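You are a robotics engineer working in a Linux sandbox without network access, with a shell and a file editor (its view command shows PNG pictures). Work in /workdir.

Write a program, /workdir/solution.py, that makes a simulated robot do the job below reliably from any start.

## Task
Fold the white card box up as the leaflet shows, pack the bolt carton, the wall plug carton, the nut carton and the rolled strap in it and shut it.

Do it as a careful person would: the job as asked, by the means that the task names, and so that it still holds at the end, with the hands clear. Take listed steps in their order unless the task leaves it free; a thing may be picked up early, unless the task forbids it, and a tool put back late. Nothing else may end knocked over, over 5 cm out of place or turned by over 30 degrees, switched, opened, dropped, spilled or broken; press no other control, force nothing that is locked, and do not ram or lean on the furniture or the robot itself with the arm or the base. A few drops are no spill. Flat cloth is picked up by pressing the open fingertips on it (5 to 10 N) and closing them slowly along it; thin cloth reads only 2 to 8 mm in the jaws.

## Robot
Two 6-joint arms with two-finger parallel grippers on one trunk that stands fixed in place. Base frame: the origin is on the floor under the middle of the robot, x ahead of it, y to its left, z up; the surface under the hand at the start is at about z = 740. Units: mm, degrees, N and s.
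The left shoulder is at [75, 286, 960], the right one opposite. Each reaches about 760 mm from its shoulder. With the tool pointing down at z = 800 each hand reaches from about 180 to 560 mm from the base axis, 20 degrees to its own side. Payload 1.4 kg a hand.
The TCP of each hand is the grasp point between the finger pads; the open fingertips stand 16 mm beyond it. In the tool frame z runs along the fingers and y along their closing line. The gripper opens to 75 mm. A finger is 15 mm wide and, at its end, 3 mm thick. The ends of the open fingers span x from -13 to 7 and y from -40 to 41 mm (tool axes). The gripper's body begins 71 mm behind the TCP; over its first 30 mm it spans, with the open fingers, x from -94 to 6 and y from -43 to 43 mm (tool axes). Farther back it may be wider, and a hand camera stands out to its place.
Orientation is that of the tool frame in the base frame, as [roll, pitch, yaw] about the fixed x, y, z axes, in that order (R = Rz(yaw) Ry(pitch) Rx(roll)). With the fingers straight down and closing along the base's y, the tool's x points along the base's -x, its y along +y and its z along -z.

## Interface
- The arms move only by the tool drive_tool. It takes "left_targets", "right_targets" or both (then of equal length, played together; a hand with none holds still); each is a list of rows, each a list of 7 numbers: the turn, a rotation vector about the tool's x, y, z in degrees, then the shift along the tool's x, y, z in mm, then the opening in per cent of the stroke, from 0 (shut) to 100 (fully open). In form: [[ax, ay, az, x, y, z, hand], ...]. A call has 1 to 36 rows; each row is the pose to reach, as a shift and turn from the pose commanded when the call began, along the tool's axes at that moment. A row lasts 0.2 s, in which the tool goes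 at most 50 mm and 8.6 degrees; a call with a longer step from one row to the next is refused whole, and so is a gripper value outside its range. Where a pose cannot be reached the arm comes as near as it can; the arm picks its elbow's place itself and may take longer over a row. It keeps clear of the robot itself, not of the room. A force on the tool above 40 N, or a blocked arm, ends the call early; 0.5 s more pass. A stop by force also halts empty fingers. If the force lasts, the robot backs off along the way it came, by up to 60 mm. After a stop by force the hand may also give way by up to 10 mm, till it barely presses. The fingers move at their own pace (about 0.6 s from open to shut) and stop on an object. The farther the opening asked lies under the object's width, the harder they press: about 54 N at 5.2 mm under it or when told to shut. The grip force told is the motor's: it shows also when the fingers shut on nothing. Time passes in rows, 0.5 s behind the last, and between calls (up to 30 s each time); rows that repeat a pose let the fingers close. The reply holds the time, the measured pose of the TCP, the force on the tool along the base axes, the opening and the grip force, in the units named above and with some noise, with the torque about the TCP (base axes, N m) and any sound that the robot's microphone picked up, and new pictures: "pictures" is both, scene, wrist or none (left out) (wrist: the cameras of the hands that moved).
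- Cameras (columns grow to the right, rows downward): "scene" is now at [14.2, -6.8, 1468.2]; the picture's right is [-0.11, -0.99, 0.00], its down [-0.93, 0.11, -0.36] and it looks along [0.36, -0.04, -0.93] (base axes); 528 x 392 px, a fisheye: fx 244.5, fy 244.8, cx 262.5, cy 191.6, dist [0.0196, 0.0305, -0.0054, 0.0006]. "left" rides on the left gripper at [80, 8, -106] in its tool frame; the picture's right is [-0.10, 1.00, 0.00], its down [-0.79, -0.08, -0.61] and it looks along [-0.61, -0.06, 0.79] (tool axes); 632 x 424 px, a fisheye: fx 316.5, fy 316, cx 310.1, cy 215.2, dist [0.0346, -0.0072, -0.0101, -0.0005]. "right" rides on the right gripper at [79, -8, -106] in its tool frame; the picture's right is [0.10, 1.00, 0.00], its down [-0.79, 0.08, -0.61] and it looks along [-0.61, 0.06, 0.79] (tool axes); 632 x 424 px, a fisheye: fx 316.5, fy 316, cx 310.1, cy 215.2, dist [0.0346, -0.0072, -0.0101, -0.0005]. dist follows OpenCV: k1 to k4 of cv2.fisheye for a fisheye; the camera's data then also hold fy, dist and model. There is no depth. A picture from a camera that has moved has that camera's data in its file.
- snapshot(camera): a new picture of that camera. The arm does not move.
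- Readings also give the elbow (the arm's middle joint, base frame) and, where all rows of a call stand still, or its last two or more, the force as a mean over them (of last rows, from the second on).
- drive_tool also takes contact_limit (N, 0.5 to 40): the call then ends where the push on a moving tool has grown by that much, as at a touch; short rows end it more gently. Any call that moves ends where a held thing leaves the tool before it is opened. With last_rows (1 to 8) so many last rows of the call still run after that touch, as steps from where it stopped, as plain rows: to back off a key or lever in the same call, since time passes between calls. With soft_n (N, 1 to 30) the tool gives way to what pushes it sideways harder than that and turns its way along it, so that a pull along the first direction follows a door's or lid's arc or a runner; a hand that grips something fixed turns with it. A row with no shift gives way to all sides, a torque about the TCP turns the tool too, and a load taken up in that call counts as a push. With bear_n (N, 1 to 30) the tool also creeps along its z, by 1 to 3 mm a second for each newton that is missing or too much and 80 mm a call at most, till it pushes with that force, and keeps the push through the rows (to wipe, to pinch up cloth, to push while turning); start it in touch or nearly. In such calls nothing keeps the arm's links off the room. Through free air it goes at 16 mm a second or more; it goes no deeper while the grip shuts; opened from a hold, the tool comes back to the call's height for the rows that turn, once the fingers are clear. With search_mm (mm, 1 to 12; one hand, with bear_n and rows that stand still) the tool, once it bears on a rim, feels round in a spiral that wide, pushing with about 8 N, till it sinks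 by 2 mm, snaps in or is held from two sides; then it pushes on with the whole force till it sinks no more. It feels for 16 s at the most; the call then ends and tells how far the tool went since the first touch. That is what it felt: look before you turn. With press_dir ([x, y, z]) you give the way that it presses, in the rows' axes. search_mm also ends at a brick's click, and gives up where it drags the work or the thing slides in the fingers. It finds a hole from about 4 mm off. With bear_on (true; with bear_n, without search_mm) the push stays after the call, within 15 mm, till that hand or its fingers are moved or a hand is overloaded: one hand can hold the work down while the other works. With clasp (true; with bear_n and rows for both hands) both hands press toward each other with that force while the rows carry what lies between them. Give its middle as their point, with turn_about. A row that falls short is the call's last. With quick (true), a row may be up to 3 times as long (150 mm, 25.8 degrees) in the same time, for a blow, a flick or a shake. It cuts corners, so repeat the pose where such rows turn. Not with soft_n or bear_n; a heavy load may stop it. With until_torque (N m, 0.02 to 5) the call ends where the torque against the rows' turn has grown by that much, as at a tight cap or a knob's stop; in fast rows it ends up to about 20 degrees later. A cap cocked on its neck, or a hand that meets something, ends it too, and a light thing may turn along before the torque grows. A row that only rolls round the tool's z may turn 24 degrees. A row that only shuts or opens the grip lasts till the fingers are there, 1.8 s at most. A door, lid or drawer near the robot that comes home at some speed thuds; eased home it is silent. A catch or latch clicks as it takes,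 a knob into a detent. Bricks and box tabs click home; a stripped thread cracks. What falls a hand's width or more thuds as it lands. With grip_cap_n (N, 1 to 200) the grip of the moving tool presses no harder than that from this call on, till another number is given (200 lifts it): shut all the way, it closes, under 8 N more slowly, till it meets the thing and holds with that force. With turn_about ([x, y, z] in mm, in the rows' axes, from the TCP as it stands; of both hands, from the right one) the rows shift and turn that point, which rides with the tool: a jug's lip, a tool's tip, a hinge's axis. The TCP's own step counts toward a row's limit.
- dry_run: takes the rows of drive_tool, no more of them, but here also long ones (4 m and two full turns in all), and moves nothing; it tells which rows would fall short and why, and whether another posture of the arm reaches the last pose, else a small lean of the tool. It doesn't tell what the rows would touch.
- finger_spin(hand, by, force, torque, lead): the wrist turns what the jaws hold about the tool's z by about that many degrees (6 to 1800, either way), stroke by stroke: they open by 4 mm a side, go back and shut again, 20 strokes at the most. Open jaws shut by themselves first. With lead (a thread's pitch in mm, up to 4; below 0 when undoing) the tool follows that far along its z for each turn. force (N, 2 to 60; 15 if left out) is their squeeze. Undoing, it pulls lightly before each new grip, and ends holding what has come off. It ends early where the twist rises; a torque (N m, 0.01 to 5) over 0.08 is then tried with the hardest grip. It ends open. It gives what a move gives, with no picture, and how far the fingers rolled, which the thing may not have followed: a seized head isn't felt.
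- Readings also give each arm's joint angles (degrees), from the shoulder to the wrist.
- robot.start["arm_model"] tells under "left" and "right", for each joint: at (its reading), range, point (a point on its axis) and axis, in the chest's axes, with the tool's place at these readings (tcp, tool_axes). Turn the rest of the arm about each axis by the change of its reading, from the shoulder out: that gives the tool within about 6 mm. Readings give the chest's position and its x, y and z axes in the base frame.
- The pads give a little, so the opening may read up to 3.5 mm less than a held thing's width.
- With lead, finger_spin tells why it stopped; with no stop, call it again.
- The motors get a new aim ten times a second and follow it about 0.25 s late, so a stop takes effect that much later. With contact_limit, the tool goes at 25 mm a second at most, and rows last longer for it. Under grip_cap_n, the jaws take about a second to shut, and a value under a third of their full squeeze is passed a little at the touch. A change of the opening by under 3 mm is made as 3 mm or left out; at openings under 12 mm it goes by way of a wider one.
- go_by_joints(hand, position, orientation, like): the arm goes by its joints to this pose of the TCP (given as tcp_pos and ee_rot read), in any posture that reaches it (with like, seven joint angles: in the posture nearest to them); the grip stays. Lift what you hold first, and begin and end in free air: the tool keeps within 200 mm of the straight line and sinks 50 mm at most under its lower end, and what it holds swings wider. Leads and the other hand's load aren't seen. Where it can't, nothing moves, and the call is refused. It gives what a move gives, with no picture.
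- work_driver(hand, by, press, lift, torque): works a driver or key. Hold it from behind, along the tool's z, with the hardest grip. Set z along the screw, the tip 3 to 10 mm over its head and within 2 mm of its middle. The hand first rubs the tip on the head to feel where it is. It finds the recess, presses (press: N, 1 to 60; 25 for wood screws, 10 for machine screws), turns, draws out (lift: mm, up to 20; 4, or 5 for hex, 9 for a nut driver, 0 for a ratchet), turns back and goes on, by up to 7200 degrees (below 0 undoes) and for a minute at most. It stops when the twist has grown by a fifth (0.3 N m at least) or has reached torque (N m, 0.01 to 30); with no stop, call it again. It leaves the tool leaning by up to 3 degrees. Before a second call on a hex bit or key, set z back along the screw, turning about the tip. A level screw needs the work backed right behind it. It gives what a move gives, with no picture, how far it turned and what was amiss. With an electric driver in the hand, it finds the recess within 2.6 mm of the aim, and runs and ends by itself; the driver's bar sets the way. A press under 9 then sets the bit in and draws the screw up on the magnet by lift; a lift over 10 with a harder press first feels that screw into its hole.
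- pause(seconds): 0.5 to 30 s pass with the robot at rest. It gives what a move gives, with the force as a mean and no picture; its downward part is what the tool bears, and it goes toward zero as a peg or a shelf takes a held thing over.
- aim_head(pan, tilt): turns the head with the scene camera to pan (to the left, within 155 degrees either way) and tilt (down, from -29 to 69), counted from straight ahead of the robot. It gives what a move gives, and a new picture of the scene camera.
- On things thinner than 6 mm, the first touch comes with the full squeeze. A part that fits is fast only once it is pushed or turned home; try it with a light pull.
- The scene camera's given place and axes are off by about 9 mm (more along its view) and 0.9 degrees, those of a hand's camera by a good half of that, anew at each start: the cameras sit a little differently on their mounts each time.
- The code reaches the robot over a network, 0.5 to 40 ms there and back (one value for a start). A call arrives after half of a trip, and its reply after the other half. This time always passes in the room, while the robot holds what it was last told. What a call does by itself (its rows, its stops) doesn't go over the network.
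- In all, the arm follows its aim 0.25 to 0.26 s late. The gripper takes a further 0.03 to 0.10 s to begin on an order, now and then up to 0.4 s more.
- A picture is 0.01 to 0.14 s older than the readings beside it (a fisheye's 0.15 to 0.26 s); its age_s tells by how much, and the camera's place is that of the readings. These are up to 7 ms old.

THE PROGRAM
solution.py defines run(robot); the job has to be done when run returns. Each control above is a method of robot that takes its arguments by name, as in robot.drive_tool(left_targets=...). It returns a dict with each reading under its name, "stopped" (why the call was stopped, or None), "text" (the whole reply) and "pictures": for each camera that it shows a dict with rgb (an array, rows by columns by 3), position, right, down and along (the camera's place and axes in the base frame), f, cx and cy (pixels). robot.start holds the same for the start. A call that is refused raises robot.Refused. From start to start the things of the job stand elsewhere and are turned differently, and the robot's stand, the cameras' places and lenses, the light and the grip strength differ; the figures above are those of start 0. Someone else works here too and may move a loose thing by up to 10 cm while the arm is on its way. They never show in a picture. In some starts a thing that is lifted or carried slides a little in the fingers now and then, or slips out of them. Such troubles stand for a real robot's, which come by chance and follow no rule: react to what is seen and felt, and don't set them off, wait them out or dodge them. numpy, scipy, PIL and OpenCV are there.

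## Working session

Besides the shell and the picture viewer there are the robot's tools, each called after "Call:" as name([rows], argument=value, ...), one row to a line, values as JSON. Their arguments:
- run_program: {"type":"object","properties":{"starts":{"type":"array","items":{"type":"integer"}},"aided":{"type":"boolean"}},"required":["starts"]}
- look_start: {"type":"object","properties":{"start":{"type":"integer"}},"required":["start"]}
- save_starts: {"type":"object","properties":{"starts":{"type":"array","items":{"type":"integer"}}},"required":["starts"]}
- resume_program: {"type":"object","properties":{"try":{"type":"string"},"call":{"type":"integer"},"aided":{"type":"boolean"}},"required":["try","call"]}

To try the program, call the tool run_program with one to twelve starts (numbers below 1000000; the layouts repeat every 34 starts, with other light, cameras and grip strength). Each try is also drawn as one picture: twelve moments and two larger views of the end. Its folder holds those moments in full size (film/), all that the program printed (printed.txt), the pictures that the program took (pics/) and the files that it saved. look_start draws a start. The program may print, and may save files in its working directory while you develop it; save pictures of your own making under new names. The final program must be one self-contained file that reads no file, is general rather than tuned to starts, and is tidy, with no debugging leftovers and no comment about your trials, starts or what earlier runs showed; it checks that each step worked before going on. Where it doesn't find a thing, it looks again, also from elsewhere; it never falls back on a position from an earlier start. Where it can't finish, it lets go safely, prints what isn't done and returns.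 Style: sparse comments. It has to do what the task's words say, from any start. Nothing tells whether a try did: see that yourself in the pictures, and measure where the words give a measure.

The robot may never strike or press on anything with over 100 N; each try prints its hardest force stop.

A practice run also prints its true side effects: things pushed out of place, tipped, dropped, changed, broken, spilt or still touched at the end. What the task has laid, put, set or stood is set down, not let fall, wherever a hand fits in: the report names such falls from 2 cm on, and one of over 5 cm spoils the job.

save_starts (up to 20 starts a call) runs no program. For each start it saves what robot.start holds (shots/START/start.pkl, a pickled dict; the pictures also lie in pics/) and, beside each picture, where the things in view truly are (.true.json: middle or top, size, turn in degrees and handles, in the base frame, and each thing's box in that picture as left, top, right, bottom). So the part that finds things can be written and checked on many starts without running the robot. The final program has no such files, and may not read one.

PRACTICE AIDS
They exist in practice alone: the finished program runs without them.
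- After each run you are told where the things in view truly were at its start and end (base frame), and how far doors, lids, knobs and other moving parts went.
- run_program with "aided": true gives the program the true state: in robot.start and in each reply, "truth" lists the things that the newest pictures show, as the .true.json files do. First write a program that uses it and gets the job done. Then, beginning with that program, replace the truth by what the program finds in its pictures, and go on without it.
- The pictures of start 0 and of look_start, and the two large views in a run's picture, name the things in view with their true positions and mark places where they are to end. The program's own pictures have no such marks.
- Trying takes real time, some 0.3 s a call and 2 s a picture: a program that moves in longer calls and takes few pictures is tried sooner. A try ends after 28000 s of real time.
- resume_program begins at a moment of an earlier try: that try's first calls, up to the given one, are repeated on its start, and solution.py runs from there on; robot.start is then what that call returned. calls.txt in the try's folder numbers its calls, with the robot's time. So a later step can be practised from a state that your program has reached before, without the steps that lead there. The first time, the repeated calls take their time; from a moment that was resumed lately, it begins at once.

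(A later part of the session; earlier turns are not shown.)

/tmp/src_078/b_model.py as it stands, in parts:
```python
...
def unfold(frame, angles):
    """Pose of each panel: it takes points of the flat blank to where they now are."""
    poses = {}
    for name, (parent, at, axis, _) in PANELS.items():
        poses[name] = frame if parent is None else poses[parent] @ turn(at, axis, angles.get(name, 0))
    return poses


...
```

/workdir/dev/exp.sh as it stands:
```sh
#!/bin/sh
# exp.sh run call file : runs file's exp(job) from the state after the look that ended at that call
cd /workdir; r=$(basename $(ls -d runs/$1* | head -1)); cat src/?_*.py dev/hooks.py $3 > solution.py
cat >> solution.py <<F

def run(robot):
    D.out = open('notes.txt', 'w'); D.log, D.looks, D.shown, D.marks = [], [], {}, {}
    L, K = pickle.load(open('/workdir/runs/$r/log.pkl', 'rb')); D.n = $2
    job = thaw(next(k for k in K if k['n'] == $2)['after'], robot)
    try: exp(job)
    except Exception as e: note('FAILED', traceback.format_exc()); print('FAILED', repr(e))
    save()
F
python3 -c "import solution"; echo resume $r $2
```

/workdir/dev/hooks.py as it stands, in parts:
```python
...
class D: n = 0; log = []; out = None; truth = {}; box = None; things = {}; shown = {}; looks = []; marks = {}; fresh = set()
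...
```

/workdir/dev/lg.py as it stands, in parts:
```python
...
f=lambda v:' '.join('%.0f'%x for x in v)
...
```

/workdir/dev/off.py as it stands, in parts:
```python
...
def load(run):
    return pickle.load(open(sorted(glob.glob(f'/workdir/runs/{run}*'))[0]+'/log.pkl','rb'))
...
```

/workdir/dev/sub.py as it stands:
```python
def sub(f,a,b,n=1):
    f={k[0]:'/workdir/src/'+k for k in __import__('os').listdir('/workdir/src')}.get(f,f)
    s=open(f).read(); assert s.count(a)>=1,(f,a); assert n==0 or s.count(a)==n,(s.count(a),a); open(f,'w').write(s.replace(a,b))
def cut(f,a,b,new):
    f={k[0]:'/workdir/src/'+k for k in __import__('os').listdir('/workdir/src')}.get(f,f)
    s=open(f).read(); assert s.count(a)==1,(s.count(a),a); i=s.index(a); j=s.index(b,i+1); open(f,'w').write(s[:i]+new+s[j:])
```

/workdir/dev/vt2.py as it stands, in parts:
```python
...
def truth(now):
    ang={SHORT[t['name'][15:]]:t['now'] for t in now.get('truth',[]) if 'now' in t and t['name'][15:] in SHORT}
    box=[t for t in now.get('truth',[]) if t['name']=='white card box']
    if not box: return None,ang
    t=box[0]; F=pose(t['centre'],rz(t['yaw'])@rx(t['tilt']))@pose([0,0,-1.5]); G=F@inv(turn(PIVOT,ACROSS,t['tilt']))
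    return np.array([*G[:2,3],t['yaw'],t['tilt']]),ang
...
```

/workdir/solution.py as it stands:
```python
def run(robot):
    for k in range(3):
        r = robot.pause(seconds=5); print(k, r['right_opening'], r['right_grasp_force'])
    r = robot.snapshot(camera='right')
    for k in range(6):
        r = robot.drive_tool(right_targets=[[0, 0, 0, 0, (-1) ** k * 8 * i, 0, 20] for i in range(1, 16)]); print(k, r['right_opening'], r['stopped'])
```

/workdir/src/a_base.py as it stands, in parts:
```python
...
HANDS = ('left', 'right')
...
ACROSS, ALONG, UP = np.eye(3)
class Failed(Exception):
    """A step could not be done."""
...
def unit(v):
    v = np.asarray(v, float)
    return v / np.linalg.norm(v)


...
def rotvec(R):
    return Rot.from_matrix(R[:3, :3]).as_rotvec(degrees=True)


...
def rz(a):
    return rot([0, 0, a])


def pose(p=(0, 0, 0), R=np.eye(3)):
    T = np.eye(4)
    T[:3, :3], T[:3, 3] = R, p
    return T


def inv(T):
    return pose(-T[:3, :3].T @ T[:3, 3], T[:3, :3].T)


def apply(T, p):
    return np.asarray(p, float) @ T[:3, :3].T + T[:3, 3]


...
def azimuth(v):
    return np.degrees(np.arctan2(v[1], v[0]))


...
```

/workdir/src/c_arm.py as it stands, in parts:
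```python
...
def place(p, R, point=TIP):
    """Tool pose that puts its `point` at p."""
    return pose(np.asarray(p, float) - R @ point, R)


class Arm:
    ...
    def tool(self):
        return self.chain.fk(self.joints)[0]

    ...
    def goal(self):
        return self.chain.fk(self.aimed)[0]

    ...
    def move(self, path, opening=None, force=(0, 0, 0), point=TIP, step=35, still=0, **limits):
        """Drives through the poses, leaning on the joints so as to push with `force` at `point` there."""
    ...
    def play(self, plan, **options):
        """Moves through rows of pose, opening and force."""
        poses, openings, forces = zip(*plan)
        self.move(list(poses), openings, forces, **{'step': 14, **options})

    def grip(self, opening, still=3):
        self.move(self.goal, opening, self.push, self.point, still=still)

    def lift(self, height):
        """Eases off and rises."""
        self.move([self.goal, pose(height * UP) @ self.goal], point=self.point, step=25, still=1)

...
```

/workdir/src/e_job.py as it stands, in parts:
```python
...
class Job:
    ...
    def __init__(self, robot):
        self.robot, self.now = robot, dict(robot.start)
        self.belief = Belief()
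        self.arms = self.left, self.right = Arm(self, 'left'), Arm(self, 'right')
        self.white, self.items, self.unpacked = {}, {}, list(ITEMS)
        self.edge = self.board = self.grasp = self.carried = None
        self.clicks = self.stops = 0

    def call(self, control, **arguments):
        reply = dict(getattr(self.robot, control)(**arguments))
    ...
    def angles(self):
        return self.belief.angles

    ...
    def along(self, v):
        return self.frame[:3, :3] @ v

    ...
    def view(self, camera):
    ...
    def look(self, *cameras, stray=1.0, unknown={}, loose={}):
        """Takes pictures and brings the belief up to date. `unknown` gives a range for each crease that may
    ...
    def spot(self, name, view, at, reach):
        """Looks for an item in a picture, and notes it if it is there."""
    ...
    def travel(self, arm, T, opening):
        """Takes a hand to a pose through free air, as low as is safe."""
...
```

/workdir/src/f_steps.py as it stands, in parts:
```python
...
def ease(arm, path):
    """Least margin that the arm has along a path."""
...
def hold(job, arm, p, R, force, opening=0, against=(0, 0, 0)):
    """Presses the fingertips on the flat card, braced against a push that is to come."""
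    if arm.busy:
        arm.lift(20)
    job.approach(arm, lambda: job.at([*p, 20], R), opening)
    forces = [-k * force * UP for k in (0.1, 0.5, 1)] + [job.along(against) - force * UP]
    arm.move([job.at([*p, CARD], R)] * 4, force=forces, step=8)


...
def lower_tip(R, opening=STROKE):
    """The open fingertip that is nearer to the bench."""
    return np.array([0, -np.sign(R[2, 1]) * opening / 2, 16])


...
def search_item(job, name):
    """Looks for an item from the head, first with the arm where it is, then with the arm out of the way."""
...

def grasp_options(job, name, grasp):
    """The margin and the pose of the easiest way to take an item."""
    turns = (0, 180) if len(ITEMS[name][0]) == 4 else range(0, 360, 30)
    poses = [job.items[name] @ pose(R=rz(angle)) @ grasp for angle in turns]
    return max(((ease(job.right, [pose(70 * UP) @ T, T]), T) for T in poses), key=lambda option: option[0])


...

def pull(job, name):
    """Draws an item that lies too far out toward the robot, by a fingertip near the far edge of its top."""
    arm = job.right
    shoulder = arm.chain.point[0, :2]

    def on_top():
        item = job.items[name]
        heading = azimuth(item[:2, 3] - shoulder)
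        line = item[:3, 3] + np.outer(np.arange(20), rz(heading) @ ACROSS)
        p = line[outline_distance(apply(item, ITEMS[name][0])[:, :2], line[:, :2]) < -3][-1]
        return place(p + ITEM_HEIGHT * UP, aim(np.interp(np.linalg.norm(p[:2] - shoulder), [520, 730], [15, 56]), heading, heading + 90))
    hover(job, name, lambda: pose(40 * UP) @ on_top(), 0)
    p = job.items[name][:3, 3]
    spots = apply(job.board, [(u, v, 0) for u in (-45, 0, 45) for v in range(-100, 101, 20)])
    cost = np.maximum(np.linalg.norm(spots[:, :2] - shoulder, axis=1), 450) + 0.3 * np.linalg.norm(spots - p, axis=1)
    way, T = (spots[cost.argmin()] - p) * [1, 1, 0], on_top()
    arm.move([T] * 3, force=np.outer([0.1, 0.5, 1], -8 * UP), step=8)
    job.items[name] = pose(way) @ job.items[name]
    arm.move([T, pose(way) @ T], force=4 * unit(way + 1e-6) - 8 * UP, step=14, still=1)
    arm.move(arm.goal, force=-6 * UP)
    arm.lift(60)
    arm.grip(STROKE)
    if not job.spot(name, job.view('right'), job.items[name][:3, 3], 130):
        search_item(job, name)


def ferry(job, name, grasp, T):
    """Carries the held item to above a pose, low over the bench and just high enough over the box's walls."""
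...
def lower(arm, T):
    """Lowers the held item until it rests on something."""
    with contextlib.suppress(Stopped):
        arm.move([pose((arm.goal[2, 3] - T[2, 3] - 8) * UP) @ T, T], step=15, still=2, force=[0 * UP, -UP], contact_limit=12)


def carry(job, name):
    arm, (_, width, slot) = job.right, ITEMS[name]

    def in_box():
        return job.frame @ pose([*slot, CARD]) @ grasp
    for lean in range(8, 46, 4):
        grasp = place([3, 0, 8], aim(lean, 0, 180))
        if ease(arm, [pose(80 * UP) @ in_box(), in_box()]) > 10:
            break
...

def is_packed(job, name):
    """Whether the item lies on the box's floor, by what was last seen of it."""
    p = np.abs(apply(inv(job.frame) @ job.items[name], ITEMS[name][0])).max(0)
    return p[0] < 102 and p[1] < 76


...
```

```bash
cd /workdir && python3 dev/lg.py 080_start70 372 402 lr back,lid,flap | cut -c1-200; python3 dev/pv.py 080_start70 382 383 390 391
```

```text
372 snaps view<close<shut scene flap=57 back=30
373 drive travel<lower_lid<close l: at[-86 362 161] err[-1 -2 -3] F[-0 -0 -1] gap 36.0 r: at[-2 -101 30] err[-2 -2 -5] F[0 0 1] gap 0.0
374 drive lower_lid<close<shut l: at[-86 362 161] err[-1 -2 -3] F[-0 0 -0] gap 36.0 r: at[0 -77 37] err[0 2 1] F[-1 -3 2] gap 0.0
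375 drive travel<lower_lid<close l: at[1 212 59] err[1 -0 -2] F[-3 -1 1] gap 63.0 r: at[1 -78 35] err[0 2 -1] F[-1 -1 2] gap 0.0
376 go_by anchor<travel<lower_lid l: at[1 212 60] err[1 -0 -1] F[-2 -1 1] gap 63.0 r: at[1 -77 35] err[0 2 -1] F[-1 -2 1] gap 0.0
377 drive lower_lid<close<shut l: at[-4 128 82] err[-4 1 -2] F[3 2 -0] gap 63.0 r: at[1 -77 35] err[0 2 -1] F[-2 -1 1] gap 0.0
378 drive lower_lid<close<shut l: at[-4 128 82] err[-4 1 -2] F[2 2 -1] gap 63.0 r: at[2 -78 36] err[2 1 -0] F[-2 -3 2] gap 0.0
379 drive lower_lid<close<shut l: at[-4 61 52] err[-4 1 -2] F[-0 4 5] gap 63.3 r: at[2 -77 36] err[1 2 0] F[-2 -3 0] gap 0.0
380 drive lower_lid<close<shut l: at[-4 60 52] err[-4 1 -1] F[-0 4 5] gap 63.3 r: at[0 -126 34] err[0 -2 -2] F[2 1 -2] gap 0.0
381 drive travel<tuck_flap<close l: at[-4 60 52] err[-4 1 -2] F[0 3 5] gap 63.3 r: at[2 -106 138] err[1 1 2] F[4 1 -1] gap 30.4
382 snaps view<tuck_flap<close right back=90 lid=58 flap=57
383 snaps view<tuck_flap<close scene back=90 lid=58 flap=57
384 drive tuck_flap<close<shut l: at[-4 59 52] err[-4 1 -2] F[-0 3 5] gap 63.3 r: at[-3 -76 136] err[-2 0 -1] F[-2 -1 1] gap 30.4
385 drive tuck_flap<close<shut l: at[-4 67 44] err[-3 8 -9] F[-1 10 6] gap 63.3 r: at[-6 -59 60] err[-7 -10 -3] F[0 -14 9] gap 30.1
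386 drive tuck_flap<close<shut l: at[-4 67 36] err[-3 9 -5] F[1 12 11] gap 63.3 r: at[-6 -58 60] err[-7 -8 -3] F[-0 -13 7] gap 30.1
387 drive tuck_flap<close<shut l: at[-4 62 37] err[-3 4 -3] F[-1 1 1] gap 61.2 r: at[0 -71 82] err[3 11 -12] F[-0 -0 -1] gap 30.4 stopped in row 5 (left hand): the held thing left 
388 drive tuck_flap<close<shut l: at[-4 60 36] err[-4 1 -5] F[-0 3 6] gap 61.2 r: at[0 -71 82] err[3 11 -12] F[1 -0 0] gap 30.4
389 drive tuck_flap<close<shut l: at[-4 60 36] err[-4 1 -5] F[-1 4 5] gap 61.2 r: at[-2 -82 94] err[-0 -0 -1] F[3 1 -1] gap 30.4
390 snaps view<check_flap<close right back=87 flap=49 lid=86
391 snaps view<check_flap<close scene back=87 flap=49 lid=86
392 drive press_lid<close<shut l: at[-7 54 36] err[-4 1 -5] F[-1 3 6] gap 61.2 r: at[-0 -87 125] err[3 1 2] F[3 1 -0] gap 0.0
393 drive press_lid<close<shut l: at[-6 54 34] err[-3 1 -7] F[0 2 2] gap 60.9 r: at[-5 -35 62] err[-4 -2 1] F[-4 -3 9] gap 0.0
394 drive press_lid<close<shut l: at[0 101 76] err[4 1 -1] F[0 0 -1] gap 60.9 r: at[-5 -35 62] err[-5 -2 0] F[-5 -5 9] gap 0.0
395 drive lift<press_lid<close l: at[-4 101 79] err[0 2 1] F[0 0 -1] gap 60.9 r: at[1 -32 156] err[1 1 4] F[-0 -1 -0] gap 0.0
396 drive travel<park<is_shut l: at[-4 102 79] err[-0 2 1] F[-0 1 -0] gap 60.9 r: at[-206 -685 164] err[-2 -2 -1] F[1 -1 0] gap 36.0
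397 go_by anchor<travel<park l: at[-4 102 79] err[-0 2 1] F[1 -0 -1] gap 60.9 r: at[-206 -683 165] err[-2 -0 0] F[0 -2 -0] gap 36.0
398 drive travel<is_shut<shut l: at[-0 69 151] err[-0 -1 1] F[-0 1 -1] gap 72.4 r: at[-206 -682 165] err[-2 0 0] F[1 -2 -1] gap 36.0
399 go_by anchor<travel<is_shut l: at[-0 70 151] err[-0 0 1] F[1 0 -2] gap 72.4 r: at[-206 -682 165] err[-2 0 0] F[1 -1 -1] gap 36.0
400 snaps view<is_shut<shut left lid=58 flap=44 back=59
401 drive travel<approach<take_wall l: at[4 73 152] err[-0 -0 2] F[2 -0 -1] gap 72.4 r: at[-45 -73 74] err[-0 1 -1] F[-1 -1 1] gap 33.2
402 snaps view<approach<take_wall right lid=58 flap=44 back=59
```

View /workdir/runs/080_start70/pics/m.png

```text
The path /workdir/runs/080_start70/pics/m.png does not exist. Please provide a valid path.
```

```bash
cd /workdir && cat dev/pv.py; ls pics/m.png
```

```text
"""pv.py run calls... : pictures of those calls with the belief of the following look drawn in"""
import sys
exec(open('/workdir/dev/vt2.py').read())
d=sorted(glob.glob(f'/workdir/runs/{sys.argv[1]}*'))[0]; L,K=pickle.load(open(d+'/log.pkl','rb')); ims=[]
for a in sys.argv[2:]:
    n=int(a.rstrip('r')); l=next(l for l in L if l['n']>=n and l['now'].get('pictures')); cam,pic=list(l['now']['pictures'].items())[0]
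    k=next((k for k in K if k['n0']<l['n']<=k['n']),None)
    if k and not a.endswith('r'):
        s,x,P,arms=k['after'][:4]; b=B0(); b.now=s['now']; b.arms=[Arm(b,h) for h in HANDS]
        for u,w in zip(b.arms,arms): u.__dict__.update(w)
        bel=Belief(); bel.x,bel.P=x,P; ims.append(draw(make_view(b,bel,cam,pic),bel,1.0,f"{l['n']} {l['at']}"))
    else:
        im=pic['rgb'][...,::-1]
        if cam=='scene':
            c=Camera(pic); o=np.clip(c.project(l['frame'][:3,3])-[105,70],0,[317,250]).astype(int); im=cv2.resize(im[o[1]:o[1]+141,o[0]:o[0]+210],None,fx=3,fy=3,interpolation=cv2.INTER_CUBIC)
        else: im=im[::-1,::-1]
        im=im.copy(); cv2.putText(im,f"{l['n']} {l['at']}",(3,14),0,0.5,(0,0,255),1); ims.append(im)
montage(ims,2 if len(ims) in (2,4) else 3)
pics/m.png
```

View /workdir/pics/m.png

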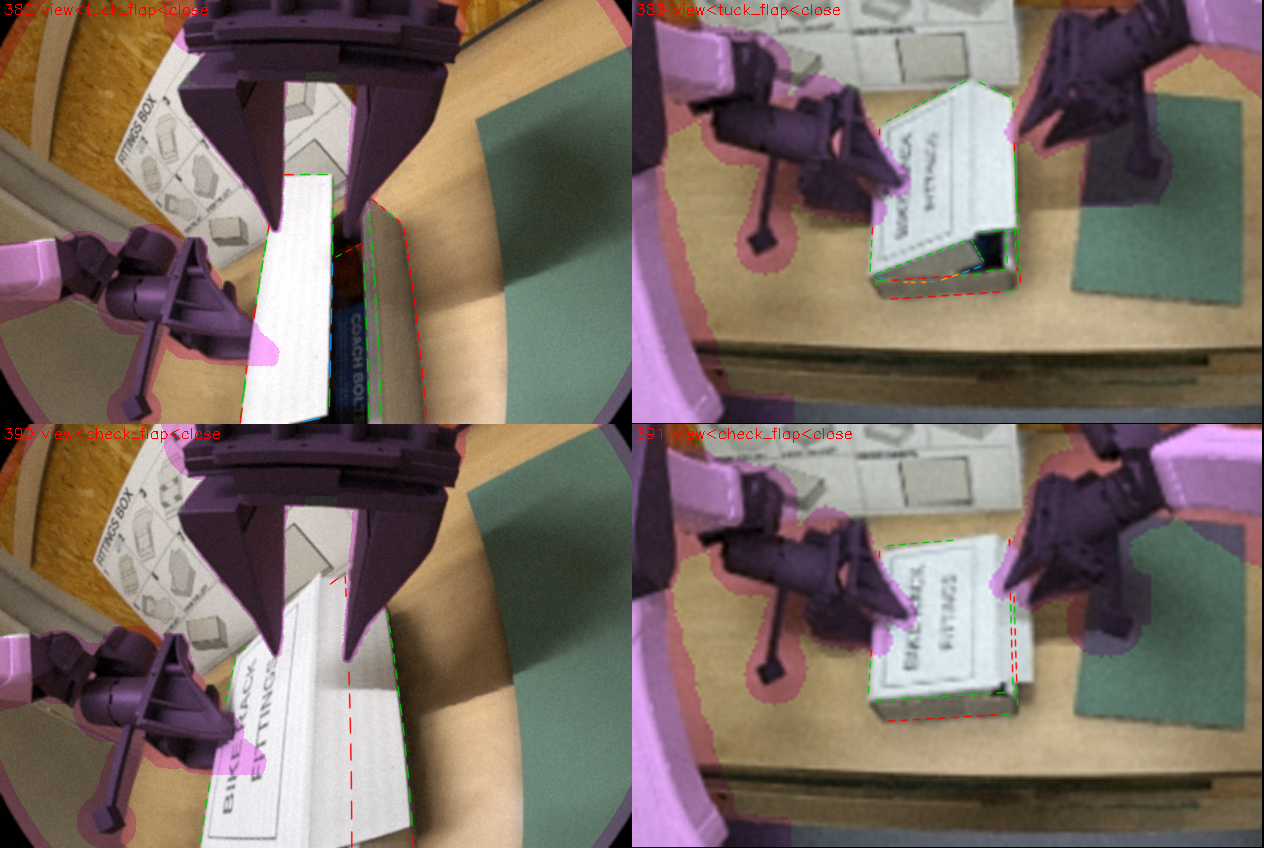

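```bash
cd /workdir && cat > /tmp/x.py <<'E'
def exp(job):
    arm, holder, opening, attempt = job.right, job.left, 31, 0
    R = aim(46, 84, 174)
    tip = lower_tip(R, opening)
    def at(lid, flap, push, down=0):
        p = apply(unfold(np.eye(4), dict(back=90, lid=lid, flap=flap))['flap'], [0, 301, 0])
        return job.at(p, R, tip), opening, job.along(push * unit([0, 76.6, 55] - p) - down * UP)
    lid, flap, push = job.angles['lid'], job.angles['flap'], 7 + attempt
    plan = [at(lid, flap, 0), at(lid, flap + 6, 3), at(lid, flap + 16, 5), at(lid, 85, push), at(lid, 98, push),
            at(max(lid, 63), 112, push), at(max(lid, 68), 112, push, 1), at(74, 112, push, 2), at(80, 112, push, 3)]
    arm.move(plan[0][0] @ pose([0, 0, -20]))
    for p in plan:
        arm.play([p], point=tip)
        job.call('snapshot', camera='right'); job.call('snapshot', camera='scene')
        F = inv(job.frame)
        print(D.n, 'tip', apply(F @ arm.tool, tip).round(), 'want', apply(F @ arm.goal, tip).round(), 'F', (F[:3, :3] @ arm.force).round(), 'L', apply(F @ holder.tool, TIP).round(), [round(D.truth[k]) for k in ('back', 'lid', 'flap')], D.box.round())
E
sh dev/exp.sh 080_start70 383 /tmp/x.py
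```

```text
resume 080_start70 383
```

Call:
resume_program(try="080_start70", call=383, aided=true)

```text
start 70: the program ran to its end; ended at 847 s after 28 calls; force stops 0; side effects: fittings box back is still touched; fittings box lid is still touched; fittings box flap is still touched; strap coil was dropped, not set down; picture: runs/082_start70/film.png
truly, at the start (base frame, mm): white card box middle [378.0, 232.0, 741.0], turned 1.0 degrees; bolt carton middle [556.0, -107.0, 763.0], turned -96.0 degrees; white card box inside top [378.0, 233.0, 743.0], turned 1.0 degrees; wall plug carton middle [481.0, -119.0, 763.0], turned -96.0 degrees; nut carton middle [415.0, -61.0, 763.0], turned -96.0 degrees; rolled strap middle [346.0, -128.0, 763.0], turned -96.0 degrees; wax tin middle [370.0, -265.0, 761.0], turned -90.0 degrees; fittings board middle [451.0, -95.0, 746.0], turned -96.0 degrees; white card box left front ear middle [251.0, 127.0, 741.0], turned to -0.0 degrees (shut 90.0, open 0.0); white card box front wall middle [379.0, 128.0, 741.0], turned to -0.0 degrees (shut 90.0, open 0.0); white card box wall top middle [380.0, 99.0, 741.0], turned to -0.0 degrees (shut 90.0, open 0.0); wax pad middle [330.0, -338.0, 750.0], turned -90.0 degrees; white card box left side middle [250.0, 230.0, 741.0], turned to -0.0 degrees (shut 90.0, open 0.0); white card box inner wall middle [380.0, 69.0, 741.0], turned to -0.0 degrees (shut 90.0, open 0.0); white card box left back ear middle [248.0, 332.0, 741.0], turned to 0.0 degrees (shut 90.0, open 0.0); wax tin lid middle [370.0, -410.0, 746.0], turned -90.0 degrees
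truly, at the end (base frame, mm): white card box middle [445.0, 168.0, 741.0], turned 0.0 degrees; bolt carton middle [473.0, -140.0, 763.0], turned -98.0 degrees; wall plug carton middle [435.0, -130.0, 763.0], turned -98.0 degrees; nut carton middle [410.0, -64.0, 763.0], turned -115.0 degrees; rolled strap middle [506.0, 53.0, 751.0], turned 172.0 degrees; white card box lid flap middle [445.0, 98.0, 810.0], turned to 73.6 degrees (shut 90.0, open 0.0); white card box wall top middle [445.0, 95.0, 795.0], turned to 85.4 degrees (shut 90.0, open 0.0); white card box back wall middle [444.0, 246.0, 768.0], turned to 86.4 degrees (shut 90.0, open 0.0); white card box left back ear middle [372.0, 241.0, 768.0], turned to 89.3 degrees (shut 90.0, open 0.0); white card box inner wall middle [445.0, 99.0, 769.0], turned to 93.8 degrees (shut 90.0, open 0.0); white card box front wall middle [445.0, 91.0, 768.0], turned to 90.6 degrees (shut 90.0, open 0.0); white card box lid middle [445.0, 178.0, 812.0], turned to 79.5 degrees (shut 90.0, open 0.0); white card box left lid wing middle [347.0, 170.0, 793.0], turned to 87.6 degrees (shut 90.0, open 0.0); white card box left side middle [343.0, 167.0, 768.0], turned to 89.0 degrees (shut 90.0, open 0.0); white card box right front ear middle [518.0, 95.0, 769.0], turned to 90.9 degrees (shut 90.0, open 0.0); white card box right lid wing middle [543.0, 171.0, 793.0], turned to 87.6 degrees (shut 90.0, open 0.0)
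truly, parts that move: white card box left front ear turns from 90 (shut) to 0 (open) degrees: -0 at the start, -0 to 89.6 on the way, 89.6 at the end; white card box front wall turns from 90 (shut) to 0 (open) degrees: -0 at the start, -0 to 90.6 on the way, 90.6 at the end; white card box wall top turns from 90 (shut) to 0 (open) degrees: -0 at the start, -0 to 87.2 on the way, 85.4 at the end; white card box left side turns from 90 (shut) to 0 (open) degrees: -0 at the start, -0 to 89.1 on the way, 89 at the end; white card box inner wall turns from 90 (shut) to 0 (open) degrees: -0 at the start, -0 to 93.8 on the way, 93.8 at the end; white card box left back ear turns from 90 (shut) to 0 (open) degrees: 0 at the start, 0 to 90 on the way, 89.3 at the end; white card box lid flap turns from 90 (shut) to 0 (open) degrees: 57.2 at the start, 56.8 to 76.8 on the way, 73.6 at the end; white card box right lid wing turns from 90 (shut) to 0 (open) degrees: 85 at the start, 84.8 to 87.6 on the way, 87.6 at the end
387 tip [ -2. -75. 110.] want [ -0. -73. 112.] F [-3. -2.  0.] L [-4. 58. 52.] [90, 58, 65] [446. 158.   1.   0.]
390 tip [ -1. -72. 107.] want [ -0. -71. 109.] F [-4. -4.  1.] L [-4. 58. 52.] [90, 58, 72] [446. 158.   1.   0.]
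393 tip [ -1. -68. 104.] want [ -0. -68. 106.] F [-4. -7.  3.] L [-4. 59. 52.] [90, 61, 77] [446. 158.   1.   0.]
396 tip [ -1. -66. 100.] want [ -0. -65. 103.] F [-3. -9.  2.] L [-4. 60. 51.] [90, 65, 77] [446. 158.   1.   0.]
399 tip [ -3. -64.  97.] want [ -0. -60.  99.] F [ -4. -14.   6.] L [-4. 62. 50.] [84, 68, 75] [446. 158.   1.   1.]
402 tip [ -2. -62.  88.] want [ -0. -55.  92.] F [ -2. -13.   4.] L [-3. 64. 49.] [86, 79, 70] [446. 161.   1.   9.]
405 tip [ -4. -61.  75.] want [ -0. -58.  80.] F [-1. -8.  4.] L [-3. 65. 46.] [86, 78, 76] [445. 163.   0.   2.]
408 tip [ -5. -62.  69.] want [ -0. -60.  66.] F [ -1. -11.  11.] L [-3. 65. 46.] [86, 78, 77] [445. 164.   0.   0.]
411 tip [ -6. -59.  63.] want [ -0. -60.  52.] F [ -1. -17.  18.] L [-3. 67. 44.] [86, 80, 74] [445. 168.   0.   0.]
```

```bash
cd /workdir && cat > /tmp/tk.py <<'E'
def trial(job, dlid=0, dv=0, watch=True, wide=48):
    arm, holder, attempt = job.right, job.left, 0
    R = aim(46, 84, 174)
    def at(lid, flap, opening, push, down=0):
        p = apply(unfold(np.eye(4), dict(back=90, lid=lid, flap=flap))['flap'], [0, 301, 0]) + dv * ALONG
        return job.at(p, R, lower_tip(R, opening)), opening, job.along(push * unit([0, 76.6, 55] - p) - down * UP)
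    lid, flap, push = job.angles['lid'] + dlid, job.angles['flap'], 7 + attempt
    plan = [at(lid, flap, wide, 0), at(lid, flap + 6, wide, 3), at(lid, flap + 16, wide, 5), at(lid, 85, wide, push), at(lid, 98, wide, push),
            at(max(lid, 61), 112, wide, push), at(max(lid, 62), 112, 40, push), at(max(lid, 63), 112, 31, push), at(max(lid, 68), 112, 31, push, 1), at(74, 112, 31, push, 2), at(80, 112, 31, push, 3)]
    tip = lower_tip(R, 31)
    arm.move(plan[0][0] @ pose([0, 0, -20]), wide)
    def show():
        job.call('snapshot', camera='right')
        F = inv(job.frame); t = lower_tip(R, arm.opening)
        print(D.n, 'tip', apply(F @ arm.tool, t).round(), 'want', apply(F @ arm.goal, t).round(), 'F', (F[:3, :3] @ arm.force).round(), 'L', apply(F @ holder.tool, TIP).round(), [round(D.truth[k]) for k in ('back', 'lid', 'flap')], D.box.round())
    if watch:
        for p in plan:
            arm.play([p], point=tip); show()
    else:
        arm.play(plan, point=tip, still=2); show()
    holder.move(pose(-13 * UP) @ holder.goal, force=holder.push - 2 * UP, point=holder.point, still=1)
    arm.move([arm.goal, arm.goal @ pose([0, 0, -45])], point=tip, step=10, still=2); show()
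E
cat /tmp/tk.py > /tmp/x.py; echo "def exp(job): trial(job)" >> /tmp/x.py
sh dev/exp.sh 080_start70 383 /tmp/x.py
```

```text
resume 080_start70 383
```

Call:
resume_program(try="080_start70", call=383, aided=true)

```text
start 70: the program ran to its end; ended at 853 s after 26 calls; force stops 0; side effects: fittings box back is still touched; fittings box lid is still touched; strap coil was dropped, not set down; picture: runs/083_start70/film.png
truly, at the start (base frame, mm): white card box middle [378.0, 232.0, 741.0], turned 1.0 degrees; bolt carton middle [556.0, -107.0, 763.0], turned -96.0 degrees; white card box inside top [378.0, 233.0, 743.0], turned 1.0 degrees; wall plug carton middle [481.0, -119.0, 763.0], turned -96.0 degrees; nut carton middle [415.0, -61.0, 763.0], turned -96.0 degrees; rolled strap middle [346.0, -128.0, 763.0], turned -96.0 degrees; wax tin middle [370.0, -265.0, 761.0], turned -90.0 degrees; fittings board middle [451.0, -95.0, 746.0], turned -96.0 degrees; white card box left front ear middle [251.0, 127.0, 741.0], turned to -0.0 degrees (shut 90.0, open 0.0); white card box front wall middle [379.0, 128.0, 741.0], turned to -0.0 degrees (shut 90.0, open 0.0); white card box wall top middle [380.0, 99.0, 741.0], turned to -0.0 degrees (shut 90.0, open 0.0); wax pad middle [330.0, -338.0, 750.0], turned -90.0 degrees; white card box left side middle [250.0, 230.0, 741.0], turned to -0.0 degrees (shut 90.0, open 0.0); white card box inner wall middle [380.0, 69.0, 741.0], turned to -0.0 degrees (shut 90.0, open 0.0); white card box left back ear middle [248.0, 332.0, 741.0], turned to 0.0 degrees (shut 90.0, open 0.0); wax tin lid middle [370.0, -410.0, 746.0], turned -90.0 degrees
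truly, at the end (base frame, mm): white card box middle [446.0, 158.0, 741.0], turned 1.0 degrees; bolt carton middle [473.0, -140.0, 763.0], turned -98.0 degrees; wall plug carton middle [435.0, -130.0, 763.0], turned -98.0 degrees; nut carton middle [410.0, -64.0, 763.0], turned -115.0 degrees; rolled strap middle [506.0, 53.0, 751.0], turned 172.0 degrees; white card box back wall middle [445.0, 236.0, 768.0], turned to 86.9 degrees (shut 90.0, open 0.0); white card box left back ear middle [373.0, 231.0, 769.0], turned to 89.4 degrees (shut 90.0, open 0.0); white card box wall top middle [447.0, 85.0, 795.0], turned to 85.9 degrees (shut 90.0, open 0.0); white card box lid flap middle [447.0, 94.0, 796.0], turned to 92.8 degrees (shut 90.0, open 0.0); white card box lid middle [446.0, 167.0, 806.0], turned to 83.5 degrees (shut 90.0, open 0.0); white card box front wall middle [447.0, 81.0, 768.0], turned to 89.5 degrees (shut 90.0, open 0.0); white card box inner wall middle [447.0, 88.0, 769.0], turned to 93.3 degrees (shut 90.0, open 0.0); white card box left lid wing middle [348.0, 160.0, 787.0], turned to 87.7 degrees (shut 90.0, open 0.0); white card box left side middle [344.0, 157.0, 768.0], turned to 89.0 degrees (shut 90.0, open 0.0); white card box right side middle [548.0, 159.0, 768.0], turned to 89.0 degrees (shut 90.0, open 0.0); fittings board middle [451.0, -95.0, 746.0], turned -96.0 degrees
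truly, parts that move: white card box left front ear turns from 90 (shut) to 0 (open) degrees: -0 at the start, -0 to 89.6 on the way, 89.6 at the end; white card box front wall turns from 90 (shut) to 0 (open) degrees: -0 at the start, -0 to 89.5 on the way, 89.5 at the end; white card box wall top turns from 90 (shut) to 0 (open) degrees: -0 at the start, -0 to 85.9 on the way, 85.9 at the end; white card box left side turns from 90 (shut) to 0 (open) degrees: -0 at the start, -0 to 89 on the way, 89 at the end; white card box inner wall turns from 90 (shut) to 0 (open) degrees: -0 at the start, -0 to 93.3 on the way, 93.3 at the end; white card box left back ear turns from 90 (shut) to 0 (open) degrees: 0 at the start, 0 to 90 on the way, 89.4 at the end; white card box back wall turns from 90 (shut) to 0 (open) degrees: 90.5 at the start, 86.1 to 90.5 on the way, 86.9 at the end; white card box lid flap turns from 90 (shut) to 0 (open) degrees: 56.8 at the start, 56.8 to 118.8 on the way, 92.8 at the end
386 tip [ -1. -76. 110.] want [ -0. -73. 112.] F [-3. -2.  0.] L [-4. 58. 52.] [90, 58, 64] [446. 158.   1.   0.]
388 tip [ -1. -71. 110.] want [ -0. -71. 109.] F [-1. -3.  2.] L [-4. 58. 52.] [90, 58, 70] [446. 158.   1.   0.]
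390 tip [ -0. -67. 105.] want [ -0. -68. 106.] F [ 0. -3.  1.] L [-4. 58. 52.] [90, 58, 81] [446. 158.   1.   0.]
392 tip [  0. -63. 101.] want [ -0. -65. 103.] F [ 1. -3.  3.] L [-4. 59. 52.] [90, 58, 92] [446. 158.   1.   0.]
394 tip [ -2. -58.  98.] want [ -0. -60.  99.] F [-3. -5.  2.] L [-4. 59. 52.] [90, 60, 101] [446. 158.   1.   0.]
396 tip [ -2. -51.  95.] want [ -0. -53.  97.] F [-3. -6.  2.] L [-4. 59. 52.] [90, 60, 114] [446. 158.   1.   0.]
398 tip [ -4. -52.  89.] want [ -0. -54.  94.] F [ 2. -0.  0.] L [-4. 59. 52.] [89, 61, 111] [446. 158.   1.   0.]
400 tip [ -3. -50.  90.] want [ -0. -55.  92.] F [2. 1. 1.] L [-3. 59. 50.] [89, 63, 119] [446. 158.   1.   0.]
402 tip [ -3. -52.  83.] want [ -0. -58.  80.] F [-1. -3.  2.] L [-3. 59. 50.] [88, 68, 116] [446. 158.   1.   0.]
404 tip [ -5. -55.  68.] want [ -0. -60.  66.] F [-0. -3.  3.] L [-2. 60. 49.] [86, 77, 111] [446. 158.   1.   0.]
406 tip [ -6. -58.  52.] want [ -0. -60.  52.] F [-0. -3.  3.] L [-2. 60. 48.] [87, 84, 105] [446. 159.   1.   0.]
409 tip [ -5. -92.  82.] want [ -3. -92.  83.] F [ 3.  1. -1.] L [-3. 59. 38.] [87, 84, 93] [446. 158.   1.   0.]
```

```bash
cd /workdir && cat > /tmp/h.py <<'E'
import glob,pickle,numpy as np,sys
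exec(open('/workdir/src/a_base.py').read())
for d in sorted(sum([glob.glob('/workdir/runs/'+p+'*') for p in sys.argv[1:]],[])):
    L,K=pickle.load(open(d+'/log.pkl','rb')); o=[]
    for l in L:
        if l['at'].startswith('hold<') and l['name']=='drive_tool':
            h=max(HANDS,key=lambda h:np.linalg.norm(l['now'][h+'_wrist_force'])); F=np.array(l['now'][h+'_wrist_force'])
            o.append('%s%s:%.0f%s'%(l['at'][10:11],h[0],np.linalg.norm(F),'!' if l['now'].get('stopped') else ''))
    print(d[14:],*o)
E
python3 /tmp/h.py 078 080; grep -n -B6 -A8 FAILED runs/080_start72/notes.txt | cut -c1-200 | head -40
```

```text
078_start37 dl:19 dl:20 sr:31 sr:23 sr:30 sr:27 er:27 ll:30 ll:31
078_start43 dl:18 dl:17 sr:32 sr:29 sr:31 sr:27 er:29 ll:27 ll:30
078_start46 dl:21 dl:20 sr:29 sr:26 sr:26 sr:26 er:28 ll:28 ll:31
078_start54 dl:22 dl:21 sr:29 sr:26 sr:31 sr:26 er:28 ll:27 ll:30
078_start55 dl:18 dl:16 sr:37 sr:28 dl:14 sr:7! sr:28 sr:24 er:29 ll:31 ll:31
078_start58 dl:22 dl:20 dl:21 sr:32 sr:28 dl:20 sr:28 sr:26 er:28 ll:30 ll:30
078_start60 dl:26 dl:21 sr:31 sr:27 sr:27 sr:27 sr:26 er:31 ll:28 ll:32
078_start64 dl:23 dl:23 dl:21 sr:30 sr:26 dl:21 sr:27 sr:27 er:22 ll:31 ll:32
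080_start100 dl:21 dl:20 sr:30 sr:24 dl:20 sr:3! sr:27 sr:27 sr:28 er:27 ll:31 ll:31
080_start101 dl:21 dl:20 dl:18 dl:19 sr:27 sr:28 sr:6! sr:27 sr:27 er:28 ll:30 ll:31
080_start68 dl:24 dl:20 sr:27 sr:29 sr:28 sr:28 er:28 ll:29 ll:30
080_start70 dl:18 sr:33 sr:27 sr:27 sr:28 er:29 ll:29 ll:31
080_start72 dl:22 dl:18 sr:26 sr:28 sr:26 sr:27 er:29 ll:30 ll:33
080_start73 dl:24 dl:15 dl:14 dl:12 sr:27 sr:28 sr:26 sr:26 er:24 ll:26 ll:29
080_start81 dl:23 sr:31 sr:30 sr:6! sr:29 sr:30 er:28 ll:32 ll:30
080_start84 dl:29 dl:20 dl:22 dl:21 sr:28 sr:27 sr:24 sr:26 er:28 ll:31 ll:32
86-[304] carry<pack r q 37 0.63 [355  82  36   0] err [ 8.  -0.8 -0.5  0. ]
87-[308] check<pack spot nut carton right [354. 114. 741.] ('err', array([ 5.1, -3.7, -2.4]), -2, 'tilt', 0)
88-[310] hover<carry<pack spot wall plug carton right [ 488. -269.  750.] ('err', array([11.8, -4.7, -1.8]), 1, 'tilt', 0)
89-[316] carry<pack r q 44 0.57 [356  82  37   0] err [ 7.5 -0.6 -0.5  0. ]
90-[320] check<pack spot wall plug carton right [296.  72. 741.] ('err', array([ 8.3, -0.8, -1.5]), 2, 'tilt', 0)
91-[322] hover<carry<pack spot bolt carton right [ 562. -269.  750.] ('err', array([10.2, -3.6, -1.8]), 1, 'tilt', 0)
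92:[322] FAILED Failed('the right arm cannot reach [ 557. -263.  821.]') 
93-[324] == pack clock 727.1
94-[326] approach<take_wall<seize r q 44 0.62 [359  83  37   0] err [11.2  0.4 -0.3  0. ]
95-[333] pack rs q 67 0.64 [361  90  37   0] err [9.9 0.5 0.2 0. ]
96-[334] search_item<pack spot bolt carton scene [ 555. -260.  750.] ('err', array([ 3.2,  4.8, -1.8]), -6, 'tilt', 0)
97-[336] hover<carry<pack spot bolt carton right [ 563. -268.  750.] ('err', array([10.8, -3.2, -1.8]), 1, 'tilt', 0)
98-[342] carry<pack r q 47 0.67 [360  88  37   0] err [ 8.7 -1.2  0.2  0. ]
99-[346] check<pack spot bolt carton right [350.  46. 741.] ('err', array([ 8.5, -2.2, -1.6]), -1, 'tilt', 0)
100-[346] == shut clock 782.8
```

```bash
cd /workdir && cat dev/sub.py; grep -n "hold<\|!!" runs/080_start81/notes.txt | cut -c1-220 | head; grep -n "!!" runs/080_start10[01]/notes.txt runs/078_start55/notes.txt | grep -v heard | cut -c1-250; python3 dev/lg.py 080_start81 50 75 r | grep -B3 -A2 stopped | cut -c1-250
```

```text
def sub(f,a,b,n=1):
    f={k[0]:'/workdir/src/'+k for k in __import__('os').listdir('/workdir/src')}.get(f,f)
    s=open(f).read(); assert s.count(a)>=1,(f,a); assert n==0 or s.count(a)==n,(s.count(a),a); open(f,'w').write(s.replace(a,b))
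def cut(f,a,b,new):
    f={k[0]:'/workdir/src/'+k for k in __import__('os').listdir('/workdir/src')}.get(f,f)
    s=open(f).read(); assert s.count(a)==1,(s.count(a),a); i=s.index(a); j=s.index(b,i+1); open(f,'w').write(s[:i]+new+s[j:])
11:[21] approach<hold<drag l q 29 0.88 [400 219   1   0] err [-4.5 -3.8 -0.3 -0. ]
27:[58] approach<hold<fold_sides r q 25 0.96 [392 243   1   0] err [-3.6 -1.3 -0.3 -0. ]
30:[68] approach<hold<fold_sides r q 22 0.90 [393 247   0   0] err [-5.2 -0.1  0.4 -0. ]
32:[79] approach<hold<fold_sides r q 21 0.87 [396 249   0   0] err [-3.4 -3.1  0.4 -0. ]
33:[80]   !! hold<fold_sides stopped in row 8 (right hand): the force on the tool passed its limit at 40 N (the readings are from after the stop); the commanded pose is now the me
35:[86] approach<hold<fold_sides r q 23 0.85 [398 253   1   0] err [-4.6 -3.8  1.  -0. ]
39:[97] approach<hold<fold_sides r q 15 0.54 [403 257   1   0] err [-4.1 -5.   0.  -0. ]
43:[108] approach<hold<fold_ears r q 24 0.56 [403 263   1   0] err [-3.2 -2.5 -0.1 -0. ]
44:[108]   LOW elbow/gap/limit/plate/block hold<fold_ears right [100.8 240.2  58.4  66.   -7.7] [ 34.9  56.3 102.4  -6.5  68.2  53.1]
54:[153] approach<hold<pin_floor l q 39 0.68 [402 264   2   0] err [-3.4 -5.   0.7 -0. ]
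runs/080_start100/notes.txt:37:[98]   !! hold<fold_sides stopped in row 8 (right hand): the force on the tool passed its limit at 40 N (the readings are from after the stop); the commanded pose is now the me
runs/080_start100/notes.txt:120:[396]   !! tuck_flap<close<shut stopped in row 5 (left hand): the held thing left the tool; the commanded pose is now the measured one
runs/080_start101/notes.txt:39:[108]   !! hold<fold_sides stopped in row 8 (right hand): the force on the tool passed its limit at 40 N (the readings are from after the stop); the commanded pose is now the me
runs/080_start101/notes.txt:66:[212]   !! roll_front<roll<fold_front stopped in row 5 (right hand): the held thing left the tool; the commanded pose is now the measured one
runs/080_start101/notes.txt:71:[233]   !! roll<fold_front right hand out of reach, approached as far as the arm can: row 2 (row 2: the arm would meet the other arm; short by 24.0 mm and 0.0 degrees)
runs/078_start55/notes.txt:37:[99]   !! hold<fold_sides stopped in row 8 (right hand): the force on the tool passed its limit at 40 N (the readings are from after the stop); the commanded pose is now the me
runs/078_start55/notes.txt:67:[196]   !! roll_front<roll<fold_front stopped in row 5 (right hand): the held thing left the tool; the commanded pose is now the measured one
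```

```bash
cd /workdir && python3 - <<'E'
exec(open('/workdir/dev/sub.py').read())
sub('f','''    forces = [-k * force * UP for k in (0.1, 0.5, 1)] + [job.along(against) - force * UP]
    arm.move([job.at([*p, CARD], R)] * 4, force=forces, step=8)''','''    forces = [k * k * job.along(against) - k * force * UP for k in (0.1, 0.3, 0.5, 0.7, 0.82, 0.92, 1)]
    arm.move([job.at([*p, CARD], R)] * len(forces), force=forces, step=8)''')
cut('f','def grasp_options','def pull','''def best_grasp(job, name, grasp):
    """The margin and the pose of the easiest way to take an item."""
    arm, turns = job.right, (0, 180) if len(ITEMS[name][0]) == 4 else job.strap_turns
    poses = [job.items[name] @ pose(R=rz(angle)) @ grasp for angle in turns]
    return max(((ease(arm, [pose(70 * UP) @ T, T]), T) for T in poses),
               key=lambda option: min(option[0], 25) - np.linalg.norm(rotvec(inv(arm.goal) @ option[1])) / 40)


def hover(job, name, target, opening):
    """Brings the right hand over an item and makes sure of where that lies."""
    for _ in range(4):
        T = target()
        job.travel(job.right, T, opening)
        if not job.spot(name, job.view('right'), job.items[name][:3, 3], 130):
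            search_item(job, name)
        elif max(np.linalg.norm(f(inv(T) @ target())) for f in (rotvec, lambda D: D[:3, 3])) < 15:
            return
    raise Failed(f'the {name} does not keep still')


''')
cut('f','def carry','def is_packed','''def pick_up(job, name, grasp):
    """Grips an item and gives the pose in which it did, or None."""
    arm, width = job.right, ITEMS[name][1]
    hover(job, name, lambda: pose(55 * UP) @ best_grasp(job, name, grasp)[1], min(STROKE, width + 34))
    source = best_grasp(job, name, grasp)[1]
    arm.move([pose(30 * UP) @ source, source], step=15, still=2, contact_limit=15)
    arm.grip(ITEM_HEIGHT - 7, 4)
    if name == 'rolled strap' and arm.gap > width - 1.6 and len(job.strap_turns) > 8:
        # A finger is on the buckle, where the hold is less sure.
        taken = azimuth(source[:, 1]) - 90
        job.strap_turns = [a for a in job.strap_turns if abs(np.sin(np.radians(a - taken))) > 0.7]
    elif min(abs(arm.gap - width), abs(arm.gap - ITEM_HEIGHT - 1)) < 5:
        return source
    arm.grip(STROKE)
    arm.lift(70)


def carry(job, name):
    arm = job.right

    def in_box(grasp):
        return job.frame @ pose([*ITEMS[name][2], CARD]) @ grasp
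    grasp = max((place([3, 0, 8], aim(lean, 0, 180)) for lean in range(8, 46, 4)),
                key=lambda grasp: min(ease(arm, [pose(80 * UP) @ in_box(grasp), in_box(grasp)]), 10))
    if ease(arm, [pose(75 * UP) @ in_box(grasp), in_box(grasp)]) < 1:
        raise Failed('the box is out of reach')
    if best_grasp(job, name, grasp)[0] < 6:
        return pull(job, name)
    source = pick_up(job, name, grasp)
    if source is None:
        return
    job.carried = name
    try:
        ferry(job, name, grasp, in_box(grasp))
        job.look('right', stray=2)
        lower(arm, in_box(grasp))
    finally:
        if arm.busy and arm.tool[2, 3] > max(in_box(grasp)[2, 3] + 12, source[2, 3] + 6):
            ferry(job, name, grasp, source)
            lower(arm, source)
        job.items[name], job.carried = arm.tool @ inv(grasp), None
        arm.grip(max(arm.gap, ITEM_HEIGHT) + 11)
        arm.lift(85 + min(0, in_box(grasp)[2, 3] - arm.goal[2, 3]))


''')
sub('e','''        self.clicks = self.stops = 0
''','''        self.clicks = self.stops = 0
        self.strap_turns = range(0, 360, 30)
''')
E
python3 dev/lg.py 080_start70 262 300 r x | cut -c1-120 | head -20; sed -n '/== pack/,/== shut/p' runs/080_start70/notes.txt | cut -c1-170
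```

```text
262 drive travel<park<fold_flap r: at[-52 -76 27] err[4 3 2] F[-1 0 6] gap 9.1
263 drive steer<pack r: at[-54 -73 26] err[1 1 -1] F[3 1 -0] gap 9.1
264 drive grip<let_go<pack r: at[-57 -73 24] err[-2 1 -3] F[1 0 0] gap 25.9
265 drive lift<let_go<pack r: at[-54 -71 88] err[1 2 1] F[-0 0 -2] gap 25.9
266 snaps view<pack right
267 snaps view<pack scene
268 snaps view<search_item<pack scene
269 snaps view<search_item<pack scene
270 drive travel<park<search_item r: at[-473 -512 166] err[2 -1 2] F[1 1 -1] gap 35.0
271 snaps view<search_item<pack scene
272 snaps view<search_item<pack scene
273 snaps view<search_item<pack scene
274 drive travel<park<search_item r: at[-474 -512 166] err[2 -1 2] F[-0 -1 -1] gap 35.0
275 snaps view<search_item<pack scene
276 drive travel<park<search_item r: at[-474 -512 166] err[2 -1 2] F[-0 0 -1] gap 35.0
277 drive travel<search_item<pack r: at[-180 -225 187] err[1 3 -0] F[-2 -1 -1] gap 74.9
278 snaps view<search_item<pack right
279 drive travel<hover<carry r: at[-184 -226 72] err[-2 -0 -3] F[0 -1 1] gap 74.9
280 snaps view<hover<carry right
281 drive carry<pack r: at[-190 -231 19] err[-2 -0 -1] F[-1 1 1] gap 74.9
[262] == pack clock 592.9
[267] pack rs q 73 0.63 [360 171  37   0] err [-11.4  13.3   1.5   0. ]
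[268] search_item<pack spot bolt carton scene [543. -84. 755.] ('err', array([-12.7,  23.4,   2.6]), 2, 'tilt', 0)
[269] search_item<pack spot wall plug carton scene False False
[271] search_item<pack spot wall plug carton scene [ 475. -100.  755.] ('err', array([-5.6, 19.3,  2.6]), -10, 'tilt', 0)
[272] search_item<pack spot nut carton scene [410. -44. 755.] ('err', array([-4.7, 16.6,  2.6]), -1, 'tilt', 0)
[273] search_item<pack spot rolled strap scene False False
[275] search_item<pack spot rolled strap scene False False
[278] search_item<pack spot rolled strap right [ 348. -122.  755.] ('err', array([2.4, 6.4, 2.6]), -84, 'tilt', 0)
[280] hover<carry<pack spot rolled strap right [ 347. -129.  755.] ('err', array([ 0.8, -1.2,  2.6]), -84, 'tilt', 0)
[284]   !! ferry<carry<pack stopped in row 33 (right hand): the held thing left the tool; the commanded pose is now the measured one
[287] check<pack spot rolled strap right [470. 111. 743.] ('err', array([-14.3,  14.7,   2.6]), -43, 'tilt', 0)
[290] hover<carry<pack spot rolled strap right [472. 110. 743.] ('err', array([-11.5,  14.3,   2.6]), -43, 'tilt', 0)
[296] carry<pack rs q 42 0.50 [351 188  40   0] err [-10.6  11.5   2.3   0. ] nw=82
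[300] check<pack spot rolled strap right [416. 213. 746.] ('err', array([-14.4,  14.1,   2.5]), -55, 'tilt', 0)
[302] hover<carry<pack spot nut carton right [411. -57. 755.] ('err', array([-3.5,  4.2,  2.5]), -1, 'tilt', 0)
[308] carry<pack r q 36 0.62 [350 183  40   0] err [-14.7  10.7   2.1   0. ]
[312] check<pack spot nut carton right [353. 220. 745.] ('err', array([-21.3,   6.9,   2.5]), -1, 'tilt', 0)
[312] FAILED Failed('the box is out of reach') 
[315] == pack clock 698.4
[317] approach<take_wall<seize r q 49 0.59 [354 183  40   0] err [-12.3  11.1   2.2   0. ]
[324] pack rs q 65 0.57 [358 170  38   0] err [-11.2  12.3   2.1   0. ]
[325] search_item<pack spot bolt carton scene False False
[327] search_item<pack spot bolt carton scene [547. -85. 754.] ('err', array([-9.2, 22. ,  2.4]), 6, 'tilt', 0)
[328] search_item<pack spot wall plug carton scene [476. -98. 754.] ('err', array([-4.9, 20.7,  2.4]), -3, 'tilt', 0)
[330] hover<carry<pack spot wall plug carton right [ 480. -112.  754.] ('err', array([-0.9,  7.5,  2.4]), -1, 'tilt', 0)
[336] carry<pack r q 49 0.60 [357 170  38   0] err [-12.5  11.9   2.1   0. ]
[337]   !! lower<carry<pack stopped in row 7 (right hand): the force on the tool changed by as much as was asked; the commanded pose now lies on the row's line, as far al
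[340] check<pack spot wall plug carton right [301. 163. 745.] ('err', array([-14.2,   7.5,   2.3]), 4, 'tilt', 0)
[343] hover<pull<carry spot bolt carton right [551. -86. 754.] ('err', array([-5.2, 20.8,  2.3]), 4, 'tilt', 0)
[343]   LOW elbow/gap/limit/plate/block pull<carry<pack right [ 73.3 461.6  30.8  66.    2.9] [16.  54.2 76.1 33.8 88.4 86.4]
[344]   LOW elbow/gap/limit/plate/block pull<carry<pack right [ 76.4 431.3  32.7  66.   -1.8] [ 13.9  37.4 106.   22.8  88.   82.4]
[349] pull<carry<pack spot bolt carton right [ 479. -128.  754.] ('err', array([-2.3, 14. ,  2.3]), 4, 'tilt', 0)
[350] check<pack spot bolt carton right [ 479. -128.  754.] ('err', array([-2.3, 14. ,  2.3]), 4, 'tilt', 0)
[352] hover<carry<pack spot bolt carton right [ 482. -127.  754.] ('err', array([ 0.5, 14.8,  2.3]), 2, 'tilt', 0)
[358] carry<pack r q 57 0.72 [356 169  38   0] err [-12.8  11.5   2.2   0. ]
[359]   !! lower<carry<pack stopped in row 8 (right hand): the force on the tool changed by as much as was asked; the commanded pose now lies on the row's line, as far al
[362] check<pack spot bolt carton right [349. 128. 745.] ('err', array([-9. , 11.7,  2.3]), 1, 'tilt', 0)
[362] == shut clock 799.1
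```

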